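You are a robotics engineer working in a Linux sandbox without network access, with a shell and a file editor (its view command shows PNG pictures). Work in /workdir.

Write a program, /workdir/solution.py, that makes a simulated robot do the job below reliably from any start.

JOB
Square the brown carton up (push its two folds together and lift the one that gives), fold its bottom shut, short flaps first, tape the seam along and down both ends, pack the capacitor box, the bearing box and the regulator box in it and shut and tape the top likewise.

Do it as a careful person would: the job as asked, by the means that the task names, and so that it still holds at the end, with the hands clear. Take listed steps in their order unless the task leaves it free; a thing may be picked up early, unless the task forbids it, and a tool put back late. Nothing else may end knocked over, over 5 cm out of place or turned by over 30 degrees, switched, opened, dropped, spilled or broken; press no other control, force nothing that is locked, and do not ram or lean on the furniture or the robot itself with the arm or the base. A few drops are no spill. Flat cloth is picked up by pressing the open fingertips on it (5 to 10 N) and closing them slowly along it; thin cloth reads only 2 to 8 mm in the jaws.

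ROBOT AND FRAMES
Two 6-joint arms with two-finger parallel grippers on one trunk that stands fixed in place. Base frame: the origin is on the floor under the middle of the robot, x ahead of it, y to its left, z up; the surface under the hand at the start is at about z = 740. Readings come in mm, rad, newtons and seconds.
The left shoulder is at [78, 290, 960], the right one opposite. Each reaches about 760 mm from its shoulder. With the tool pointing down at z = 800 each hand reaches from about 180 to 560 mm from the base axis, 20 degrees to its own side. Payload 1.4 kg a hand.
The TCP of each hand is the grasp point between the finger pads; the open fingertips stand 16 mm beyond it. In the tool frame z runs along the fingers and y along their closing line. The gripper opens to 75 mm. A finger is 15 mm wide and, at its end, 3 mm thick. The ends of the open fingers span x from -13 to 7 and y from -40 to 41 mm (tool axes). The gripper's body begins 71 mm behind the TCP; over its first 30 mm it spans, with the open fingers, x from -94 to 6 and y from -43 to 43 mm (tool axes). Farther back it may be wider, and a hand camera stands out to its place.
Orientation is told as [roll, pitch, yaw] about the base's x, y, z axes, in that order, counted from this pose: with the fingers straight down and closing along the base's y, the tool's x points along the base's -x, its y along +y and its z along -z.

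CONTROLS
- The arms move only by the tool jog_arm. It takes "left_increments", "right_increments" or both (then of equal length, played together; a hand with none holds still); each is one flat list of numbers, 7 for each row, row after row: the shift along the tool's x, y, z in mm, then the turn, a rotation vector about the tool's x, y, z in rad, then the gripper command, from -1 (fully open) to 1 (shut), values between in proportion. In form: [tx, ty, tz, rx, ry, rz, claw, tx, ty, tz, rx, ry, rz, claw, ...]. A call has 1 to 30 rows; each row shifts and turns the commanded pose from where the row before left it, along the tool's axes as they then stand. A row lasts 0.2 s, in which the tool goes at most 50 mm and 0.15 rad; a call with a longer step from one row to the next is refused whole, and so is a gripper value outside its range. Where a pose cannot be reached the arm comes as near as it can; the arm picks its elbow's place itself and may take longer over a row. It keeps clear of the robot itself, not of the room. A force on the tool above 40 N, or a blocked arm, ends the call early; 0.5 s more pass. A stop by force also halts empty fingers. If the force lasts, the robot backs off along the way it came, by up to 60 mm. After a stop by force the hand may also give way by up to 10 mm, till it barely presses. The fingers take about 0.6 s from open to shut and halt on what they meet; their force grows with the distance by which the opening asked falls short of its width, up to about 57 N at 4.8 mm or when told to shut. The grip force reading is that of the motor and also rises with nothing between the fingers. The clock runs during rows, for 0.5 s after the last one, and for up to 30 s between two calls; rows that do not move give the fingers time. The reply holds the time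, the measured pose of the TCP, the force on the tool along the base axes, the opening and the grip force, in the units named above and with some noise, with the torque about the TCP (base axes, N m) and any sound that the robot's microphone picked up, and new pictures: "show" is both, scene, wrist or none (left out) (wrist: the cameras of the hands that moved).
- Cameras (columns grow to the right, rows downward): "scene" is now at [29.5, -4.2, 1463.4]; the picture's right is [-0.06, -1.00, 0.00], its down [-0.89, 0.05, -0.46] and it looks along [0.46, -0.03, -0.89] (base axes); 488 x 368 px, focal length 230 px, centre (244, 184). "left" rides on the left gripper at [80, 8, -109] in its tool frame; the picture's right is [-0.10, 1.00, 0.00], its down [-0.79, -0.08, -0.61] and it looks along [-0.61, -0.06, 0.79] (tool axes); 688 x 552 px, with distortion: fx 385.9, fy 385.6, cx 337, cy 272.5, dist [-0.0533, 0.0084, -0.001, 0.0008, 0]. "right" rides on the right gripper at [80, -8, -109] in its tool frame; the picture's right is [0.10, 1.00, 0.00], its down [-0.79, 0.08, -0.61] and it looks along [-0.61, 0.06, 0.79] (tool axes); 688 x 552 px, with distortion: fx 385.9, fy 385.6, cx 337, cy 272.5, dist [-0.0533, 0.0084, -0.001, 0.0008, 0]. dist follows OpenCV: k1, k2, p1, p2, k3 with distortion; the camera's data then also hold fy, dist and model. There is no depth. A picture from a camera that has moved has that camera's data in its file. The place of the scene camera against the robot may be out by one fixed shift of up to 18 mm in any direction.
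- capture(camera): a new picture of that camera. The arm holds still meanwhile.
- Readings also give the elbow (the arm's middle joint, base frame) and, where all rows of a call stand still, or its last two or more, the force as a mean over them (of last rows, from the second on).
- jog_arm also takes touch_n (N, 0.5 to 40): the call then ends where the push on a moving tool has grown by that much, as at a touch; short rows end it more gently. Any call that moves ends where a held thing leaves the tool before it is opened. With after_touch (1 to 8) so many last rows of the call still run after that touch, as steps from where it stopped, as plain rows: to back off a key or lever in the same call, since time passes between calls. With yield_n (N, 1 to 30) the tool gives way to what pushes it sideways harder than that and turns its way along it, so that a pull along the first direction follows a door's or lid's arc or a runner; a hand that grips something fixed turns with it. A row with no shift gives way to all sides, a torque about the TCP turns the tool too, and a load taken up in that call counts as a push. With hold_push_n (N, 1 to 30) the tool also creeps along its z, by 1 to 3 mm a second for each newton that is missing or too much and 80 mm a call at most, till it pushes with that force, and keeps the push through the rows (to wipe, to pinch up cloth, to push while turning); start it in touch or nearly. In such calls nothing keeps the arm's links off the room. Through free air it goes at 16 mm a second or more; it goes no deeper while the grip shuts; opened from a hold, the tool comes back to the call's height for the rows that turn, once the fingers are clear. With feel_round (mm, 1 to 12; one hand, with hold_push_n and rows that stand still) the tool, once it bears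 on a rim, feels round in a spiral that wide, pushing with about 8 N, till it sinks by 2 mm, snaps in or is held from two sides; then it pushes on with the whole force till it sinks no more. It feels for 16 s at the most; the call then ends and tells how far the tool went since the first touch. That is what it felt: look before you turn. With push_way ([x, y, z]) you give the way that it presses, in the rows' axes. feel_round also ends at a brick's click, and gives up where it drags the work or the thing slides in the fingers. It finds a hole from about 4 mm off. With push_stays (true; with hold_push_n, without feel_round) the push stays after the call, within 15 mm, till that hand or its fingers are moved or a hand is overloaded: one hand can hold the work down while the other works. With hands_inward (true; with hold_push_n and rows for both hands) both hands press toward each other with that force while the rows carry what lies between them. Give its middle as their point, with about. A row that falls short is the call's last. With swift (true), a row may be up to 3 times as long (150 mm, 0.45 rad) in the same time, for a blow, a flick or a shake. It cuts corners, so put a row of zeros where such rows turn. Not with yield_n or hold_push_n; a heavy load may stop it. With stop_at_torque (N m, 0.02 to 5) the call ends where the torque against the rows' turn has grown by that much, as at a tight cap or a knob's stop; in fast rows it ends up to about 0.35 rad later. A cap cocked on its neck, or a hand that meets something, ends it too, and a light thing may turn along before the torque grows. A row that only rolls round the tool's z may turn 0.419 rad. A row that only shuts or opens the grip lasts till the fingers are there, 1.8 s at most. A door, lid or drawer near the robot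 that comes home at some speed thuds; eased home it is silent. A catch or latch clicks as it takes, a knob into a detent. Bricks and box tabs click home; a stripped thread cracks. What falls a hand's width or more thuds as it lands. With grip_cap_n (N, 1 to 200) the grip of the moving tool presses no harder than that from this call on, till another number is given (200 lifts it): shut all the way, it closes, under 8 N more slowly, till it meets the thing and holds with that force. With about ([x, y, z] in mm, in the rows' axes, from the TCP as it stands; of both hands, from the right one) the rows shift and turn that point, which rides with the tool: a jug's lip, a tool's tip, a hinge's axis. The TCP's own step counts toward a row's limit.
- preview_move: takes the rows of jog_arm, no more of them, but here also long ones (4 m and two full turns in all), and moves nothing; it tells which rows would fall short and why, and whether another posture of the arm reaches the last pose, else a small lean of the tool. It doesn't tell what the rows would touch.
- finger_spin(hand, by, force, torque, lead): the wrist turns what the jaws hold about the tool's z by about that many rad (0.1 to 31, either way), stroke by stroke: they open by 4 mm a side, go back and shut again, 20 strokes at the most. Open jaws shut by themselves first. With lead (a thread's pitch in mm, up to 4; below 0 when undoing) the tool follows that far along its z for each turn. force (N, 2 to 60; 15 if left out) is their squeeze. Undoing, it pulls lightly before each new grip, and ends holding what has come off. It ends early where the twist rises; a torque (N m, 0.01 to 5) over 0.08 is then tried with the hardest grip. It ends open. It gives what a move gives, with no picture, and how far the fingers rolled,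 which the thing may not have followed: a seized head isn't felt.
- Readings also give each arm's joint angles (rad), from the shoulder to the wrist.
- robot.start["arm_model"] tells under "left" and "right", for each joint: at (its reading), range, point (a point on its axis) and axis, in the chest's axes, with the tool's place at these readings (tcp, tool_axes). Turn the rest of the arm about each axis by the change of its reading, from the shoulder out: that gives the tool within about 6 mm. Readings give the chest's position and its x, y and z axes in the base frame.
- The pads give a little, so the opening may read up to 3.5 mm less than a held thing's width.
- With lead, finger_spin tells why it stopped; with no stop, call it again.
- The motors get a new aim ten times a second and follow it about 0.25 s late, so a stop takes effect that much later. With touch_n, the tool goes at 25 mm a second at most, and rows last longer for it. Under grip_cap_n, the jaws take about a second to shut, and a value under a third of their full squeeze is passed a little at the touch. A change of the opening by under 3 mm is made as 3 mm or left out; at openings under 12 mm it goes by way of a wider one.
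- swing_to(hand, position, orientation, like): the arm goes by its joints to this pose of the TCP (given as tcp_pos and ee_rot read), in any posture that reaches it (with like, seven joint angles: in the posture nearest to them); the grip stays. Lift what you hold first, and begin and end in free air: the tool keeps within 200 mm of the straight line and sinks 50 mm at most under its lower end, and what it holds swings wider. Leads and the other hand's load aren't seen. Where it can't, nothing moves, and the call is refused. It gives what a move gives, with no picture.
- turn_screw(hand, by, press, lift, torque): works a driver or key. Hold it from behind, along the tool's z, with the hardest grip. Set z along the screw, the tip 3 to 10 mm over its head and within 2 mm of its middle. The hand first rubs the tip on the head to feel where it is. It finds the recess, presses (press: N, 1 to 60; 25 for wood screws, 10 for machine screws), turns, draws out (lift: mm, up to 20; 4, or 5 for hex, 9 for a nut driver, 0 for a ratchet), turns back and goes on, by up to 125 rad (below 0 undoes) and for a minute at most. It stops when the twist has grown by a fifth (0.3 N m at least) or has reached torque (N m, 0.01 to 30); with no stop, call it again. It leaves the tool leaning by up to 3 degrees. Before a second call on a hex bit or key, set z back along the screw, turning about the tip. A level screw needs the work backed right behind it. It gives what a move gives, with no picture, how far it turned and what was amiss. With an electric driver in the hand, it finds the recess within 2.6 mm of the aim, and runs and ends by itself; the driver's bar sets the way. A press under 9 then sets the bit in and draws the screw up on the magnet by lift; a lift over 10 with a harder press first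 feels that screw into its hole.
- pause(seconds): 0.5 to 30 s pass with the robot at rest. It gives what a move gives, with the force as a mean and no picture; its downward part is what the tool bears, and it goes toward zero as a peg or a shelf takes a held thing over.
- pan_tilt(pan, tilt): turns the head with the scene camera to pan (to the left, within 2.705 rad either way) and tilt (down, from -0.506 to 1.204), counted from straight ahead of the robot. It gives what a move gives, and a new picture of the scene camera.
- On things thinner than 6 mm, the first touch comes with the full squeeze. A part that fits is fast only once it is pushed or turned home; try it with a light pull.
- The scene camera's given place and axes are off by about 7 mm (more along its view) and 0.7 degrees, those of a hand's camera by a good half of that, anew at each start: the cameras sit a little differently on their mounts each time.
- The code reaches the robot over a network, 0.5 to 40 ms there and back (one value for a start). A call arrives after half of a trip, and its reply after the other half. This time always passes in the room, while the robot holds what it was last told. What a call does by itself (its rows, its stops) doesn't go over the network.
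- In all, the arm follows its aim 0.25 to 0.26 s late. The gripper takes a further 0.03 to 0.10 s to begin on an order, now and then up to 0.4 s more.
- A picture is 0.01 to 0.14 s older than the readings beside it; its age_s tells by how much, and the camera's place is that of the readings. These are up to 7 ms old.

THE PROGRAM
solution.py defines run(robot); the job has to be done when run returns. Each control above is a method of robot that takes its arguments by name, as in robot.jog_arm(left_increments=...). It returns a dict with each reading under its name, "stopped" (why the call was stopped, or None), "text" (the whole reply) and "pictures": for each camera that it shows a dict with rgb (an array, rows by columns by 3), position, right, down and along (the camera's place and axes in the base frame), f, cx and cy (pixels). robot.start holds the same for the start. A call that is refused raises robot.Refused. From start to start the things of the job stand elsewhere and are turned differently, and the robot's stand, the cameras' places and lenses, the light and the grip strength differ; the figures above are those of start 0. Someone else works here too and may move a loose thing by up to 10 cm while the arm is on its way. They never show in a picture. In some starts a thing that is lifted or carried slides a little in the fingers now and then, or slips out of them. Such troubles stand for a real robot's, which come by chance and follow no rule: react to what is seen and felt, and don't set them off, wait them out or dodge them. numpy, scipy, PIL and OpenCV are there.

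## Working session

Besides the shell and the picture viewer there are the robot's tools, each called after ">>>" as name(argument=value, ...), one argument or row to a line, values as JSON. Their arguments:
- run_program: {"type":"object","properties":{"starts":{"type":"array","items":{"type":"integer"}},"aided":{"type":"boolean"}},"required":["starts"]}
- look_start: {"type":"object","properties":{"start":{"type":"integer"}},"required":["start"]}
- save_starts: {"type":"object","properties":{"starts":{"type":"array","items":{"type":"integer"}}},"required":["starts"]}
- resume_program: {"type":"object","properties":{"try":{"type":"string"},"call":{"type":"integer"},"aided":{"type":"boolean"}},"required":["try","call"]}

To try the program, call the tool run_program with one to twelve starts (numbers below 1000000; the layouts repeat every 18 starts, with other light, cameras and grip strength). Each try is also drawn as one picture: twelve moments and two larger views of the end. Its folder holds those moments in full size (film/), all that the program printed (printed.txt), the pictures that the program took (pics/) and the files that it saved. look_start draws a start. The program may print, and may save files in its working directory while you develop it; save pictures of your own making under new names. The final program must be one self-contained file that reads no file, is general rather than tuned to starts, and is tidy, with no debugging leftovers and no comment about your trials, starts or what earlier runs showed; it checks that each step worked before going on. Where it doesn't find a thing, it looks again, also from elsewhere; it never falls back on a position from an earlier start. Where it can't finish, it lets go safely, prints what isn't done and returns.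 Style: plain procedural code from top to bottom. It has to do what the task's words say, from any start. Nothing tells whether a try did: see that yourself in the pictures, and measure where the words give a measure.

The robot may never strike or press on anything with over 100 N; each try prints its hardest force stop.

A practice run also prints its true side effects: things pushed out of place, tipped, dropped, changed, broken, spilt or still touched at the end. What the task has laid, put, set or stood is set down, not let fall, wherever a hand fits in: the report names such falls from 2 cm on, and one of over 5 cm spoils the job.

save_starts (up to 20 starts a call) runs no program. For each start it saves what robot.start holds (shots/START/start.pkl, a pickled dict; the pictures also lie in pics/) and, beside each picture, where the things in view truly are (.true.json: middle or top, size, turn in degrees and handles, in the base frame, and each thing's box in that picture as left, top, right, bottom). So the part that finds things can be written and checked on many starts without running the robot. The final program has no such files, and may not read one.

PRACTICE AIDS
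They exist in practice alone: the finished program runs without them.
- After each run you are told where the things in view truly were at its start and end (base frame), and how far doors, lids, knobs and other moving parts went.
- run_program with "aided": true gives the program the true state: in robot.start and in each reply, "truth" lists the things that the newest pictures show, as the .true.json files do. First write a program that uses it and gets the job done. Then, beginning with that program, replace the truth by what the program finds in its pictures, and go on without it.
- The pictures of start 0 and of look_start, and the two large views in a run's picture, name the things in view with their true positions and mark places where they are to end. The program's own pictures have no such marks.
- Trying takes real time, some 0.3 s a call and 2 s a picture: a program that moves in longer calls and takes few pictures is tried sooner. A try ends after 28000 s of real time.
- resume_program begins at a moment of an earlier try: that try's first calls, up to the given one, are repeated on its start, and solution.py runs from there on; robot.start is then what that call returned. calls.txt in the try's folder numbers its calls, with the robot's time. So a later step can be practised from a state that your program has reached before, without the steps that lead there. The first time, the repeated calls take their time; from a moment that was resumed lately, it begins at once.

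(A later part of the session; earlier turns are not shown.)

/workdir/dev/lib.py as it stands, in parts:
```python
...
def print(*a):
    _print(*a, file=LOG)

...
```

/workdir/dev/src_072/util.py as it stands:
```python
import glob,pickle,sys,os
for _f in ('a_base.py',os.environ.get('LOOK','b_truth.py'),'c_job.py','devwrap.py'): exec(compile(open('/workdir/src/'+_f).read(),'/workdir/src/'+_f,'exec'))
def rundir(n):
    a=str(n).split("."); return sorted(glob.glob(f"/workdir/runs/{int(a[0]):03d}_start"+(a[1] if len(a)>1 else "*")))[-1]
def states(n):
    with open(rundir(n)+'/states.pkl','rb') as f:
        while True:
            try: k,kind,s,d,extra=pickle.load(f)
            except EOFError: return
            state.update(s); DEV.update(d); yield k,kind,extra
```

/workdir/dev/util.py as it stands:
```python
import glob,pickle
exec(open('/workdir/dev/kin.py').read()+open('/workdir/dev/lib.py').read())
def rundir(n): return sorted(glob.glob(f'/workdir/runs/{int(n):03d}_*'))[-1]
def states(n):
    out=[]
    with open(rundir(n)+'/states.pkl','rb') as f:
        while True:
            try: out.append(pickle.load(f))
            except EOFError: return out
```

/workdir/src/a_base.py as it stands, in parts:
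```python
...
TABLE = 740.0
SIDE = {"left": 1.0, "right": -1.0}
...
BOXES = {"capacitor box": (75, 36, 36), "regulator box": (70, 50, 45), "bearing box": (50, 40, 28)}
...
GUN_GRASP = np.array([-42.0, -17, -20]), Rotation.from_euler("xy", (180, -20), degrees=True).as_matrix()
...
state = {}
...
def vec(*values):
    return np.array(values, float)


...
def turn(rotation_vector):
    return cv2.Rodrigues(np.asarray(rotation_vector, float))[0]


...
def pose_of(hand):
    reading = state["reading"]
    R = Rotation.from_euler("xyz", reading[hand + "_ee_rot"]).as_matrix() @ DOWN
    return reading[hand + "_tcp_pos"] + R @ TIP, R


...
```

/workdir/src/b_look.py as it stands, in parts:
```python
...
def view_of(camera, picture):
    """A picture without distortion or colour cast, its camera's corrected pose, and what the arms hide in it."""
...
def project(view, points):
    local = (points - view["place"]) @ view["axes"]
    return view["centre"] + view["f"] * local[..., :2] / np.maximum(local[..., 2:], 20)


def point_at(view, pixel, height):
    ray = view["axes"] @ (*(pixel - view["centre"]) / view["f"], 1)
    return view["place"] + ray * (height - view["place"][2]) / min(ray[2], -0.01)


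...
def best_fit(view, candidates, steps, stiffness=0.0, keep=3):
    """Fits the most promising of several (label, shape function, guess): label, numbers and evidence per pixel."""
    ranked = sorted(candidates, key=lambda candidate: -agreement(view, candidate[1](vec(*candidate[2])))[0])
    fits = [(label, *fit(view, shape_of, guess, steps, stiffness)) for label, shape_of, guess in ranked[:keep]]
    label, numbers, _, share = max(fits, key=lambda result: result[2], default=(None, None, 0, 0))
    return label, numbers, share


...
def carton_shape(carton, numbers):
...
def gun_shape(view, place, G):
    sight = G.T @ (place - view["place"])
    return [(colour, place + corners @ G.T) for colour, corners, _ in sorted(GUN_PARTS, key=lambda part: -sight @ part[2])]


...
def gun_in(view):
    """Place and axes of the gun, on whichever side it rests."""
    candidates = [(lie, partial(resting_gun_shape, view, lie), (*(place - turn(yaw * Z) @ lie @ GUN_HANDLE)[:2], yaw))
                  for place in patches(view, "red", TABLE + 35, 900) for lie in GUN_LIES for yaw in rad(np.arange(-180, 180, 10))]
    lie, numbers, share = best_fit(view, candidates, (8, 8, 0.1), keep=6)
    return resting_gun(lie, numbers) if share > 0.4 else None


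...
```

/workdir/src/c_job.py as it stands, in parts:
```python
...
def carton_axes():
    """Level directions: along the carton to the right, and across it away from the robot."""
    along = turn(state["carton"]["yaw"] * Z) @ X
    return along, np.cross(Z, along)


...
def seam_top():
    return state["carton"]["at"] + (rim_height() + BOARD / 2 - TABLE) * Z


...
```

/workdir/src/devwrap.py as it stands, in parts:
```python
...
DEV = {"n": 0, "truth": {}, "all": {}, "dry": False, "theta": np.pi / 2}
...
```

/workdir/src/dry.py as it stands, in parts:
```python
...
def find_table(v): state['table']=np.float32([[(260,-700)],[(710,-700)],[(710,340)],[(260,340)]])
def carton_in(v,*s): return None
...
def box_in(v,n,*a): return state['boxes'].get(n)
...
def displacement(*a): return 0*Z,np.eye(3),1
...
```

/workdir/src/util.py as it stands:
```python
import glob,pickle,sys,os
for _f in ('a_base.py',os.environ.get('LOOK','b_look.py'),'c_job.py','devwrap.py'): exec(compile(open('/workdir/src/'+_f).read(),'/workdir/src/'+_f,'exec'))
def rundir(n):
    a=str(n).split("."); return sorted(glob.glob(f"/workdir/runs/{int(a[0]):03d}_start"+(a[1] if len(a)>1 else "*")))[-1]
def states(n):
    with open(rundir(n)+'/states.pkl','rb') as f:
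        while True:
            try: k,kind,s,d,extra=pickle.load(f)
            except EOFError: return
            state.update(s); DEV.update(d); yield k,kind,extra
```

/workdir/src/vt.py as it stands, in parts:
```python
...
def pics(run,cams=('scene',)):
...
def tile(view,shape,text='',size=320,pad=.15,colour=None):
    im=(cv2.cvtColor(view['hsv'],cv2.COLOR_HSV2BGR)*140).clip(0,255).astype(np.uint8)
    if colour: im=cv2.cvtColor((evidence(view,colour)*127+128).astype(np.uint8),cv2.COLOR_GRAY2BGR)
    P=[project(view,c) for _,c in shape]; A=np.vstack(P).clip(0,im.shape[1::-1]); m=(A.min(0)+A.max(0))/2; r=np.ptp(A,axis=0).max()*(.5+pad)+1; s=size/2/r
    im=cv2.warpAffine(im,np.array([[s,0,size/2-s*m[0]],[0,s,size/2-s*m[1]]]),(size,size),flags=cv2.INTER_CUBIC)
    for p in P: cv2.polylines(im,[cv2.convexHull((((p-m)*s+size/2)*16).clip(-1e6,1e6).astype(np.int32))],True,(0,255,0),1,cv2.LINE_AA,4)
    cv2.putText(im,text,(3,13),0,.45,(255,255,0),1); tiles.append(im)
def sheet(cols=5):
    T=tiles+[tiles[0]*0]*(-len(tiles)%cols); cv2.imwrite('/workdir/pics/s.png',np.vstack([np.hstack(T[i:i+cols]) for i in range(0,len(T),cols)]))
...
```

```bash
cd /workdir/src; ./fl 73.38 112-113 left; ./fl 73.38 76-88 right | cut -c1-120; cat > /tmp/v7.py <<'E'
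exec(open('/workdir/src/vt.py').read())
for r,ks in(('73.39',(60,)),('73.36',(69,)),('73.38',(256,200,212,193))):
    for k,c,p in pics(r,('scene','left')):
        if k in ks:
            v=view_of(c,p); C=state['carton']
            if k==193:
                S=carton_shape(C,(*C['at'][:2],C['yaw'],C['skew'])); pv=seam_top()-40*carton_axes()[0]+50*Z; s,R,_=displacement(v,S,pv); tile(v,[(a,pv+s+(b-pv)@R.T) for a,b in S],size=440,pad=0); continue
            C=dict(C,**carton_in(v,*{256:('lying','upright'),69:('inverted',)}.get(k,()))); S=carton_shape(C,(*C['at'][:2],C['yaw'],C['skew']))
            if k in(200,212):
                tip,R=pose_of('right'); G=R@GUN_GRASP[1].T; S=gun_shape(v,tip-G@GUN_GRASP[0],G); s,R,_=displacement(v,S,tip); S=[(a,tip+s+(b-tip)@R.T) for a,b in S]
            tile(v,S,f'{r} {k}',size=440,pad=.25)
sheet(3)
E
python3 /tmp/v7.py
```

```text
112 in/across/up [ 33.  -4. -53.] r 63 a 148 F [ 0. -6.  4.] hold [ 50. -80.] w 94 yaw -87 bl=147 bf=-6
113 in/across/up [-10. -20.  58.] r 59 a -10 F [-0. -0. -2.] hold [ 38. -81.] w 87 yaw -87 bf=-5 bl=85
76 in/across/up [-60. -36.  74.] r 96 a -39 F [ 1. -0.  2.] hold [-77. -75.] w 70 yaw -90 bf=-3
77 in/across/up [ -1. -37.  63.] r 63 a -1 F [ 2. -2.  1.] hold [-54. -79.] w 89 yaw -90 br=6 bf=-3
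78 in/across/up [ 17. -43.  62.] r 64 a 16 F [ 1. -4.  2.] hold [-53. -80.] w 89 yaw -90 br=20 bf=-3
79 in/across/up [ 28. -42.  57.] r 64 a 26 F [-2. -3.  1.] hold [-53. -80.] w 89 yaw -90 br=30 bf=-3
80 in/across/up [ 39. -41.  49.] r 63 a 38 F [-2. -4.  0.] hold [-53. -80.] w 89 yaw -90 br=40 bf=-4
81 in/across/up [ 50. -40.  40.] r 64 a 51 F [-3. -3.  1.] hold [-53. -80.] w 88 yaw -90 br=51 bf=-4
82 in/across/up [ 59. -39.  28.] r 65 a 64 F [-2. -4.  2.] hold [-53. -80.] w 88 yaw -90 br=64 bf=-4
83 in/across/up [ 65. -37.  14.] r 66 a 78 F [-2. -3.  3.] hold [-54. -80.] w 88 yaw -89 br=77 bf=-4
84 in/across/up [ 67. -36.  -2.] r 67 a 92 F [-1. -2.  3.] hold [-54. -80.] w 87 yaw -89 br=91 bf=-4
85 in/across/up [ 66. -25. -20.] r 69 a 107 F [-2. -1.  1.] hold [-55. -80.] w 87 yaw -89 br=105 bf=-4
86 in/across/up [ 63. -14. -34.] r 71 a 118 F [-2. -0.  2.] hold [-56. -79.] w 87 yaw -89 br=117 bf=-4
87 in/across/up [ 55. -14. -39.] r 67 a 125 F [-2. -0.  3.] hold [-56. -79.] w 87 yaw -90 br=124 bf=-4
88 in/across/up [  6. -24.  58.] r 59 a 6 F [ 0.  0. -0.] hold [-57. -80.] w 85 yaw -91 bf=-4 br=56 bb=-3
  v carton 60 lying [-23. -23.  86. -64.]
  v carton 69 inverted [ 6. -3.  2. -8.]
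  v carton 200 inverted [ 8.  4.  0. -2.]
  v carton 212 inverted [ 27.  20. -14.   5.]
```

View /workdir/pics/s.png

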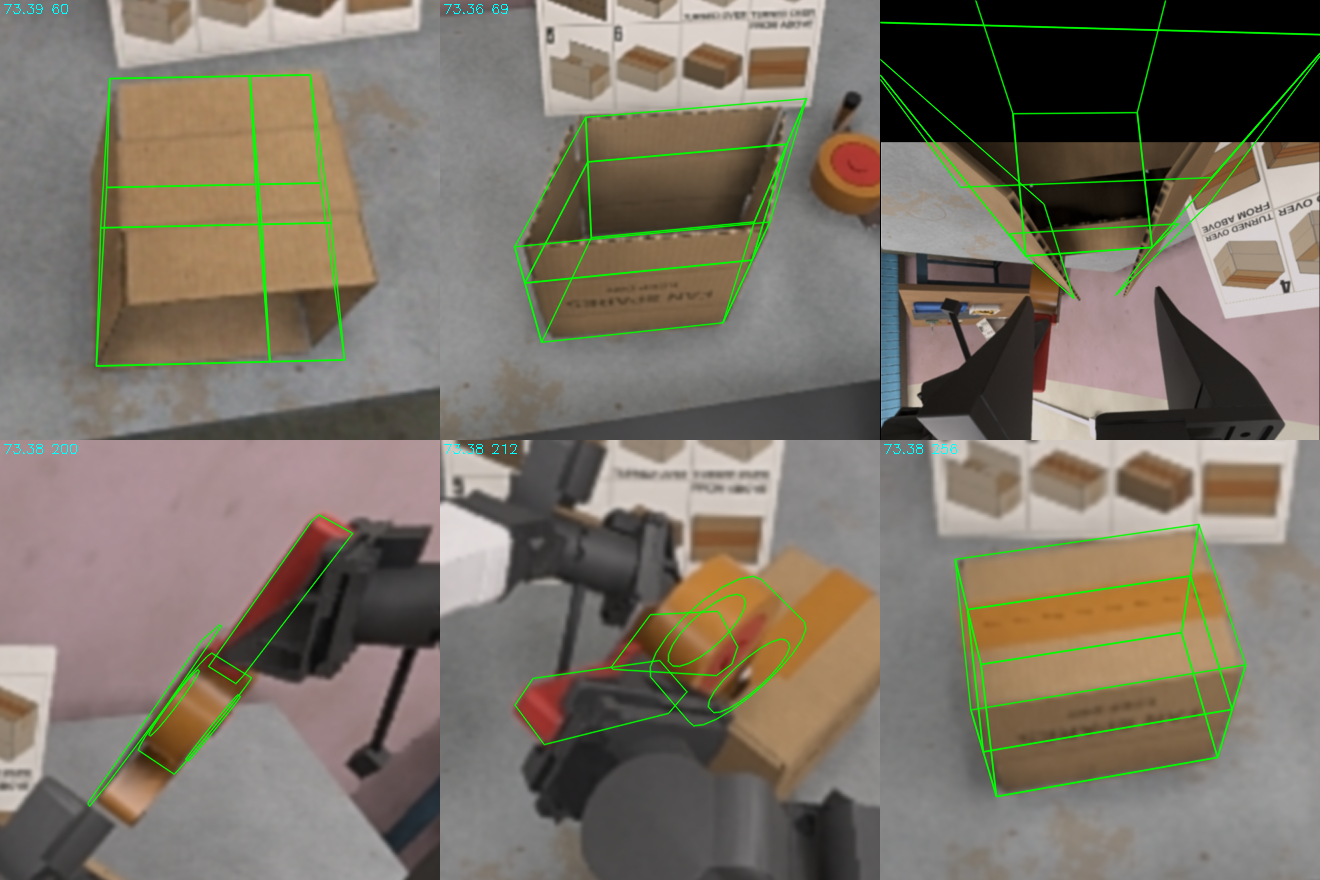

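```bash
cd /workdir/src; cat > /tmp/v8.py <<'E'
exec(open('/workdir/src/vt.py').read())
log=lambda *a:0
for r in [f'73.{s}' for s in range(36,42)]+[f'72.{s}' for s in (20,21,23,25,26,29,32,35)]:
    obs=[]
    for k,c,p in pics(r):
        state['mounts']={}; v=view_of(c,p)
        if k==3: v0=v
        if k in(5,7):
            change = np.clip(10 * abs(np.log((v["rgb"] + 0.05) / (v0["rgb"] + 0.05))).max(2) - 3, -1, 1); v["evidence"].update(changed=change, unchanged=-change)
            for pose in map(pose_of,SIDE):
                _, u, sh = best_fit(v, [(None, partial(fingertip_shape, pose), g) for g in itertools.product(range(-32, 33, 8), repeat=2)], (4, 4))
                obs.append((pose[0],project(v,pose[0]+pose[1][:,::2]@u),sh))
        if k>=7: break
    find_table(v0); P=[];Q=[]
    for n in BOXES: t=DEV['all'][n]; P.append(vec(*t['centre'][:2],TABLE)); Q.append(project(v0,box_in(v0,n)[0]))
    t=DEV['all']['red tape gun']; P.append(vec(*t['centre'])); Q.append(project(v0,gun_in(v0)[0]))
    sp=vec([9],[.008])
    def mv(u): s,t=sp*u.reshape(2,3); return dict(v0,place=v0['place']+v0['axes']@s,axes=v0['axes']@turn(t))
    u=least_squares(lambda u:np.r_[(project(mv(u),vec(*P))-Q).ravel(),u],np.zeros(6)).x
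    print(r,(u[:3]*9).round(),'true tip - read:',*[(point_at(mv(u),px,t[2])-t)[:2].round() for t,px,_ in obs],[round(o[2],2) for o in obs], 'res',(project(mv(u),vec(*P))-Q)[-1])
E
python3 /tmp/v8.py
```

```text
73.36 [ 2. -2. -2.] true tip - read: [-3.  5.] [ -8. -15.] [-5.  6.] [-11.  -6.] [0.9, 0.93, 0.9, 0.92] res [ 0.3 -0. ]
73.37 [-12.   1. -15.] true tip - read: [ 4. -4.] [7. 8.] [  1. -10.] [5. 7.] [0.92, 0.78, 0.94, 0.87] res [ 0.6 -0.1]
73.38 [8. 7. 4.] true tip - read: [ 4. -0.] [ -6. -15.] [-0. -7.] [-9. -4.] [0.91, 0.93, 0.9, 0.92] res [0.  0.1]
73.39 [ 1. -2. 14.] true tip - read: [3. 3.] [-1. -5.] [1. 1.] [-2. -1.] [0.91, 0.91, 0.9, 0.91] res [0.1 0.2]
73.40 [11. -1. 23.] true tip - read: [-0.  6.] [4. 2.] [-1.  9.] [2. 6.] [0.9, 0.91, 0.87, 0.92] res [0.1 0.6]
73.41 [-2.  5.  3.] true tip - read: [ 1. -0.] [ 7. 12.] [-2.  3.] [5. 5.] [0.8, 0.83, 0.81, 0.78] res [0.1 0.2]
72.20 [-6. 11. -6.] true tip - read: [ 1. -2.] [ -5. -11.] [-2. -6.] [-9. -3.] [0.93, 0.93, 0.93, 0.91] res [0.3 0.3]
72.21 [ 1.  1. 13.] true tip - read: [-1.  2.] [-0. -4.] [-2.  1.] [-3. -1.] [0.92, 0.93, 0.93, 0.9] res [0.2 0.8]
72.23 [-1.  6.  7.] true tip - read: [2. 0.] [ 9. 10.] [-0.  2.] [7. 1.] [0.9, 0.88, 0.91, 0.91] res [0.1 0.2]
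72.25 [  9.  -1. -12.] true tip - read: [-0.  0.] [4. 2.] [-1.  3.] [ 1. -2.] [0.9, 0.9, 0.78, 0.84] res [0.5 0.4]
72.26 [ 8.  7. -0.] true tip - read: [-3.  5.] [ 1. -7.] [-5.  2.] [-1.  4.] [0.94, 0.92, 0.91, 0.93] res [0.3 0.1]
72.29 [-2.  6.  9.] true tip - read: [ 5. -4.] [ 1. -8.] [4. 1.] [-1. -3.] [0.85, 0.93, 0.82, 0.94] res [-0.1  0.5]
72.32 [10.  7. -0.] true tip - read: [-2. -7.] [4. 4.] [-2. -3.] [0. 6.] [0.92, 0.91, 0.92, 0.87] res [0.3 0.6]
72.35 [1. 0. 2.] true tip - read: [-2.  2.] [ 0. -8.] [-3.  6.] [-3. -4.] [0.89, 0.92, 0.89, 0.9] res [0.2 0.3]
```

```bash
cd /workdir/src; ls -la; cat a_base.py
```

```text
total 120
drwxr-xr-x 2 agent agent  4096 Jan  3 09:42 .
drwxr-xr-x 9 agent agent  4096 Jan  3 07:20 ..
-rw-r--r-- 1 agent agent 11901 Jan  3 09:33 a_base.py
-rw-r--r-- 1 agent agent 16972 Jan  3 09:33 b_look.py
-rw-r--r-- 1 agent agent 34647 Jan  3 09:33 c_job.py
-rw-r--r-- 1 agent agent  7977 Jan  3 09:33 devwrap.py
-rw-r--r-- 1 agent agent  4928 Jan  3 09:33 dry.py
-rwxr-xr-x 1 agent agent   789 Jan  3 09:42 fl
-rwxr-xr-x 1 agent agent   360 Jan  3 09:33 mk
-rwxr-xr-x 1 agent agent   399 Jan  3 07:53 rel
-rwxr-xr-x 1 agent agent   502 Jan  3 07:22 sub
-rwxr-xr-x 1 agent agent   484 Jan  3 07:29 tr
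-rw-r--r-- 1 agent agent   553 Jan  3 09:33 util.py
-rw-r--r-- 1 agent agent  2548 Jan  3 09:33 vt.py
"""Squares up a flat carton, shuts and tapes its bottom, packs three boxes and shuts and tapes its top.

Lengths are in mm, forces in N, moments in N m. A hand's pose is (fingertip position, tool axes).
"""
import itertools
import re
from functools import partial

import cv2
import numpy as np
from scipy.optimize import least_squares, minimize
from scipy.spatial.transform import Rotation

X, Y, Z = np.eye(3)
rad = np.radians
TABLE = 740.0

SIDE = {"left": 1.0, "right": -1.0}
DOWN = np.diag([-1.0, 1.0, -1.0])
AHEAD = np.array([[0.0, 0, 1], [0, 1, 0], [-1, 0, 0]])
TIP = 16 * Z
JOINT_LOW = np.array([-2.583, -1.535, 0.035, -1.535, 0.035, -2.059])
JOINT_HIGH = np.array([3.019, 2.059, 3.054, 1.535, 3.106, 2.059])
JOINT_STIFFNESS = np.array([80.0, 80, 80, 10, 10, 10])
SHOULDER_PLATE = np.array([(165, 415, 882), (165, -415, 882), (-100, -415, 882), (-100, 415, 882)])

LENGTH, WIDTH, HEIGHT, FLAP, BOARD = 220.0, 150.0, 100.6, 76.8, 3.5
BOXES = {"capacitor box": (75, 36, 36), "regulator box": (70, 50, 45), "bearing box": (50, 40, 28)}
BOX_GRIP = 10
STOCK_EDGE = 262.0
HOLD_BACK, PUSH_RADIUS = 45.0, 62.0
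WORK_PLACE = np.array([365, -20, TABLE])
TURNING_SITE = {"at": np.array([435, -70, TABLE]), "yaw": rad(-90)}
FAR_CREASE_SITE = {"at": np.array([420, -190, TABLE]), "yaw": rad(-83)}
TAPE_SITE = {"at": np.array([404, -260, TABLE]), "yaw": rad(-55)}
PACK_YAW = rad(-72)

GUN_HALF, GUN_WEIGHT = 29.0, 5.5
GUN_REST = np.array([385, -540, TABLE + GUN_HALF]), rad(30)
GUN_ROLLING_SITE = np.array([420, -500, TABLE + GUN_HALF]), rad(-29)
ROLLER, GUN_BALANCE = np.array([141.5, -50.5, 0]), np.array([10.0, -10, -3])
GUN_HANDLE = np.array([-88.0, -17, 0])
GUN_LIES = Rotation.from_euler("zx", ((0, 0), (6.4, 90), (0, 180), (-21, -90)), degrees=True).as_matrix()
GUN_GRASP = np.array([-42.0, -17, -20]), Rotation.from_euler("xy", (180, -20), degrees=True).as_matrix()

# Hue, its spread and the least saturation, with the table taken as white.
COLOURS = {"card": (31, 11, 0.22), "tape": (29, 10, 0.54), "red": (2, 14, 0.42), "capacitor box": (50, 11, 0.36),
           "bearing box": (218, 25, 0.28), "regulator box": (137, 35, 0.2)}

state = {}


# ---------------------------------------------------------------- geometry

def vec(*values):
    return np.array(values, float)


def unit(v):
    return v / np.linalg.norm(v)


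def turn(rotation_vector):
    return cv2.Rodrigues(np.asarray(rotation_vector, float))[0]


def turn_between(a, b):
    return Rotation.from_matrix(a.T @ b).as_rotvec()


def blend(a, b, degrees):
    """Direction a, turned toward the direction b that is square to it."""
    return a * np.cos(rad(degrees)) + b * np.sin(rad(degrees))


def axes(z, x):
    z = unit(z)
    x = unit(x - z * (z @ x))
    return np.column_stack([x, np.cross(z, x), z])


def shifted(pose, shift):
    return pose[0] + shift, pose[1]


def heading(R):
    return np.arctan2(R[1, 0], R[0, 0])


def wrapped(angle, period=2 * np.pi):
    return (angle + period / 2) % period - period / 2


# ---------------------------------------------------------------- the arms

def arm_chain(hand, q):
    """Place and axes of each link from the shoulder out, and last those of the fingertip."""
    side = SIDE[hand]
    turns = (-side * q[0] * Z, q[1] * Y, (q[2] - np.pi / 2) * Y, q[3] * Y,
             side * (q[4] - np.pi / 2) * Z, -side * q[5] * X)
    links = ((20, 0, 0), (0, 0, 264), (245, 0, 60), (74, 0, 0), (0, 0, 0), (182.3, 0, -44))
    p, R, chain = vec(60, 300 * side, 960), np.eye(3), []
    for joint, link in zip(turns, links):
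        R = R @ turn(joint)
        chain.append((p, R))
        p = p + R @ link
    return chain + [(p, R @ AHEAD)]


def solve_arm(hand, pose):
    """Joint angles for a pose, and how far they are inside their ranges (below 0: out of reach)."""
    side = SIDE[hand]
    wrist = pose[0] - pose[1] @ (44, 0, 182.3) - (60, 300 * side, 960)
    azimuth = np.arctan2(wrist[1], wrist[0])
    M = turn(-azimuth * Z) @ pose[1] @ AHEAD.T
    yaw = np.arcsin(np.clip(M[1, 0], -1, 1))
    pitch = np.arctan2(-M[2, 0], M[0, 0])
    roll = np.arctan2(-M[1, 2], M[1, 1])
    out = np.hypot(wrist[0], wrist[1]) - 20 - 74 * np.cos(pitch)
    up = wrist[2] + 74 * np.sin(pitch)
    upper, fore, span = 264.0, np.hypot(245, 60), np.hypot(out, up)
    bend = np.arccos(np.clip((span ** 2 - upper ** 2 - fore ** 2) / (2 * upper * fore), -1, 1))
    shoulder = np.arctan2(out, up) - np.arctan2(fore * np.sin(bend), upper + fore * np.cos(bend))
    elbow = bend + np.arctan2(60, 245)
    q = vec(-side * azimuth, shoulder, elbow, pitch - shoulder - elbow + np.pi / 2,
            np.pi / 2 + side * yaw, -side * roll)
    return q, min((q - JOINT_LOW).min(), (JOINT_HIGH - q).min(), (upper + fore - span) / 100)


def reachable(hand, pose, margin=0.08):
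    return solve_arm(hand, pose)[1] > margin


def leaned_into_reach(hand, pose):
    """The pose with the tool leaned outward, or inward, as little as brings it within reach."""
    across = unit(np.cross(pose[0] - (60, 300 * SIDE[hand], 0), Z))
    for degrees in sorted(range(-60, 61, 2), key=abs):
        leaned = pose[0], turn(rad(degrees) * across) @ pose[1]
        if reachable(hand, leaned, 0.12):
            return leaned
    raise RuntimeError(f"the {hand} hand cannot reach {pose[0].round()}")


def loaded(hand, pose, force, at=None, moment=(0, 0, 0)):
    """The aim at which the soft joints hold the pose while exerting a force and a moment."""
    q = solve_arm(hand, pose)[0]
    at = pose[0] if at is None else at
    side = SIDE[hand]
    torques = [(R @ axis) @ (np.cross(at - p, force) / 1000 + moment)
               for (p, R), axis in zip(arm_chain(hand, q), (-side * Z, Y, Y, Y, side * Z, -side * X))]
    return arm_chain(hand, q + torques / JOINT_STIFFNESS)[-1]


def hand_spheres(hand, pose, opening):
    """Rows of x, y, z and radius that fill the fingers, the gripper's body and its camera."""
    y = 8 * SIDE[hand]
    parts = [np.linspace((-44, 0, -182, 31), (-44, 0, -121, 31), 3),
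             np.linspace((0, y, -131, 7), (75, y, -131, 7), 7), [(86, y, -133, 17)]]
    parts += [np.linspace((-79, row, -102, 16), (-9, row, -102, 16), 4) for row in (-28, 0, 28)]
    for finger, t in itertools.product((-1, 1), np.linspace(0, 1, 9)):
        r = 2 + 11 * t
        rest = finger * (opening / 2 + r), -2 - 75 * t, r
        parts.append(np.linspace((7 - r - 15 * t, *rest), (r - 13 - 65 * t, *rest), 4))
    spheres = np.vstack(parts)
    return np.c_[pose[0] + spheres[:, :3] @ pose[1].T, spheres[:, 3]]


def arm_spheres(hand, q, opening):
    _, (shoulder, _), (elbow, fore), (pitch, link), (wrist, _), _, pose = arm_chain(hand, q)
    knee = elbow + fore @ (50, 0, 58)
    links = ((shoulder, elbow, 42, 7), (elbow, knee, 50, 3), (knee, pitch, 38, 7),
             (pitch, wrist, 33, 3), (wrist, wrist + 60 * link[:, 2], 33, 3))
    return np.vstack([np.linspace((*a, r), (*b, r), n) for a, b, r, n in links]
                     + [hand_spheres(hand, pose, opening)])


def gap_between(some, others):
    return (np.linalg.norm(some[:, None, :3] - others[:, :3], axis=2) - some[:, None, 3] - others[:, 3]).min()


# ---------------------------------------------------------------- moving

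def ask(control, **arguments):
    reply = getattr(state["robot"], control)(**arguments)
    state["reading"].update({name: value for name, value in reply.items() if name != "pictures"})
    return reply


def pose_of(hand):
    reading = state["reading"]
    R = Rotation.from_euler("xyz", reading[hand + "_ee_rot"]).as_matrix() @ DOWN
    return reading[hand + "_tcp_pos"] + R @ TIP, R


def gap_of(hand):
    return state["reading"][hand + "_finger_gap"]


def cut_into_rows(paths, step, spin):
    """For each hand the pose at the end of each row; the hands pass their n-th poses together."""
    rows = {hand: [state["aim"][hand]] for hand in paths}
    for i in range(max(map(len, paths.values()))):
        legs = {}
        for hand, path in paths.items():
            (p, R), goal = rows[hand][-1], path[min(i, len(path) - 1)]
            legs[hand] = p, R, goal[0] - p, turn_between(R, goal[1])
        count = 1 + int(max(max(np.linalg.norm(way) / step, np.linalg.norm(twist) / spin)
                            for _, _, way, twist in legs.values()))
        for hand, (p, R, way, twist) in legs.items():
            rows[hand] += [(p + way * t, R @ turn(twist * t)) for t in np.arange(1, count + 1) / count]
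    return {hand: poses[1:] for hand, poses in rows.items()}


def increments(hand, poses):
    numbers = []
    for (p, R), (to, Q) in zip([state["aim"][hand]] + poses, poses):
        numbers += [*R.T @ (to - Q @ TIP - p + R @ TIP), *turn_between(R, Q), 1 - state["opening"][hand] / 37.5]
    return [float(number) for number in numbers]


def move(paths, step=45.0, spin=0.145, opening=None, **options):
    """Takes each named hand through its list of poses. Returns what was heard on the way."""
    if opening is not None:
        state["opening"].update(dict.fromkeys(paths, opening))
        state["holding"] -= set(paths)
    rows = cut_into_rows(paths, step, spin)
    heard = ""
    while any(rows.values()):
        reply = ask("jog_arm", **{hand + "_increments": increments(hand, rows[hand][:30]) for hand in rows}, **options)
        heard += " ".join(line for line in reply["text"].split("\n") if "heard" in line)
        trouble = reply["stopped"] or ("out of reach" if "out of reach" in reply["text"] else None)
        for hand in rows:
            state["aim"][hand] = pose_of(hand) if trouble else rows[hand][:30][-1]
        require(not trouble or "left the tool" in trouble, f"a move was stopped ({trouble})")
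        lost = {hand for hand in state["holding"] if gap_of(hand) < 1}
        state["holding"] -= lost
        require(lost.isdisjoint(rows), "what was held slipped out of the fingers")
        done = int(re.search(r"row (\d+)", trouble)[1]) - 1 if trouble else 30
        rows = {hand: poses[done:] for hand, poses in rows.items()}
    return heard


def route(hand, *goals):
    """Poses through free air from the present aim by way of the goals, with all joints turning evenly."""
    path, q = [], solve_arm(hand, state["aim"][hand])[0]
    for goal in goals:
        end, margin = solve_arm(hand, goal)
        if margin < 0:
            raise RuntimeError(f"the {hand} hand cannot reach {goal[0].round()}")
        probe = [arm_chain(hand, angles)[-1] for angles in np.linspace(q, end, 9)]
        count = 1 + int(8 * max(max(np.linalg.norm(b[0] - a[0]) / 43, np.linalg.norm(turn_between(a[1], b[1])) / 0.139)
                                for a, b in zip(probe, probe[1:])))
        path += [arm_chain(hand, angles)[-1] for angles in np.linspace(q, end, count + 1)[1:]]
        q = end
    return path


def settle(hand, pose, tolerance=2.5):
    """Makes up for the joints' friction until the hand reads the pose."""
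    for _ in range(2):
        error = pose[0] - pose_of(hand)[0]
        if tolerance < np.linalg.norm(error) < 20:
            move({hand: [shifted(state["aim"][hand], error)]})


def grip(hand, opening, **options):
    move({hand: [state["aim"][hand]]}, opening=opening, **options)
    return gap_of(hand)


def take_hold(hand, thing, width, force=200):
    require(abs(grip(hand, 0, grip_cap_n=force) - width) < min(0.75 * width, 8), f"the {thing} was missed")
    state["holding"].add(hand)


def raised(hand, azimuth, reach):
    swing = turn(rad(azimuth) * Z)
    return leaned_into_reach(hand, (vec(60, 300 * SIDE[hand], 1000) + reach * swing @ X, swing @ turn(-0.3 * Y) @ DOWN))


def aside(hand):
    """A pose beside the work, out of the head camera's way."""
    return raised(hand, 20 if hand == "left" else -55, 275)


def step_aside(*hands):
    move({hand: route(hand, aside(hand)) for hand in hands})


def require(condition, failure):
    if not condition:
        raise RuntimeError(failure)
```

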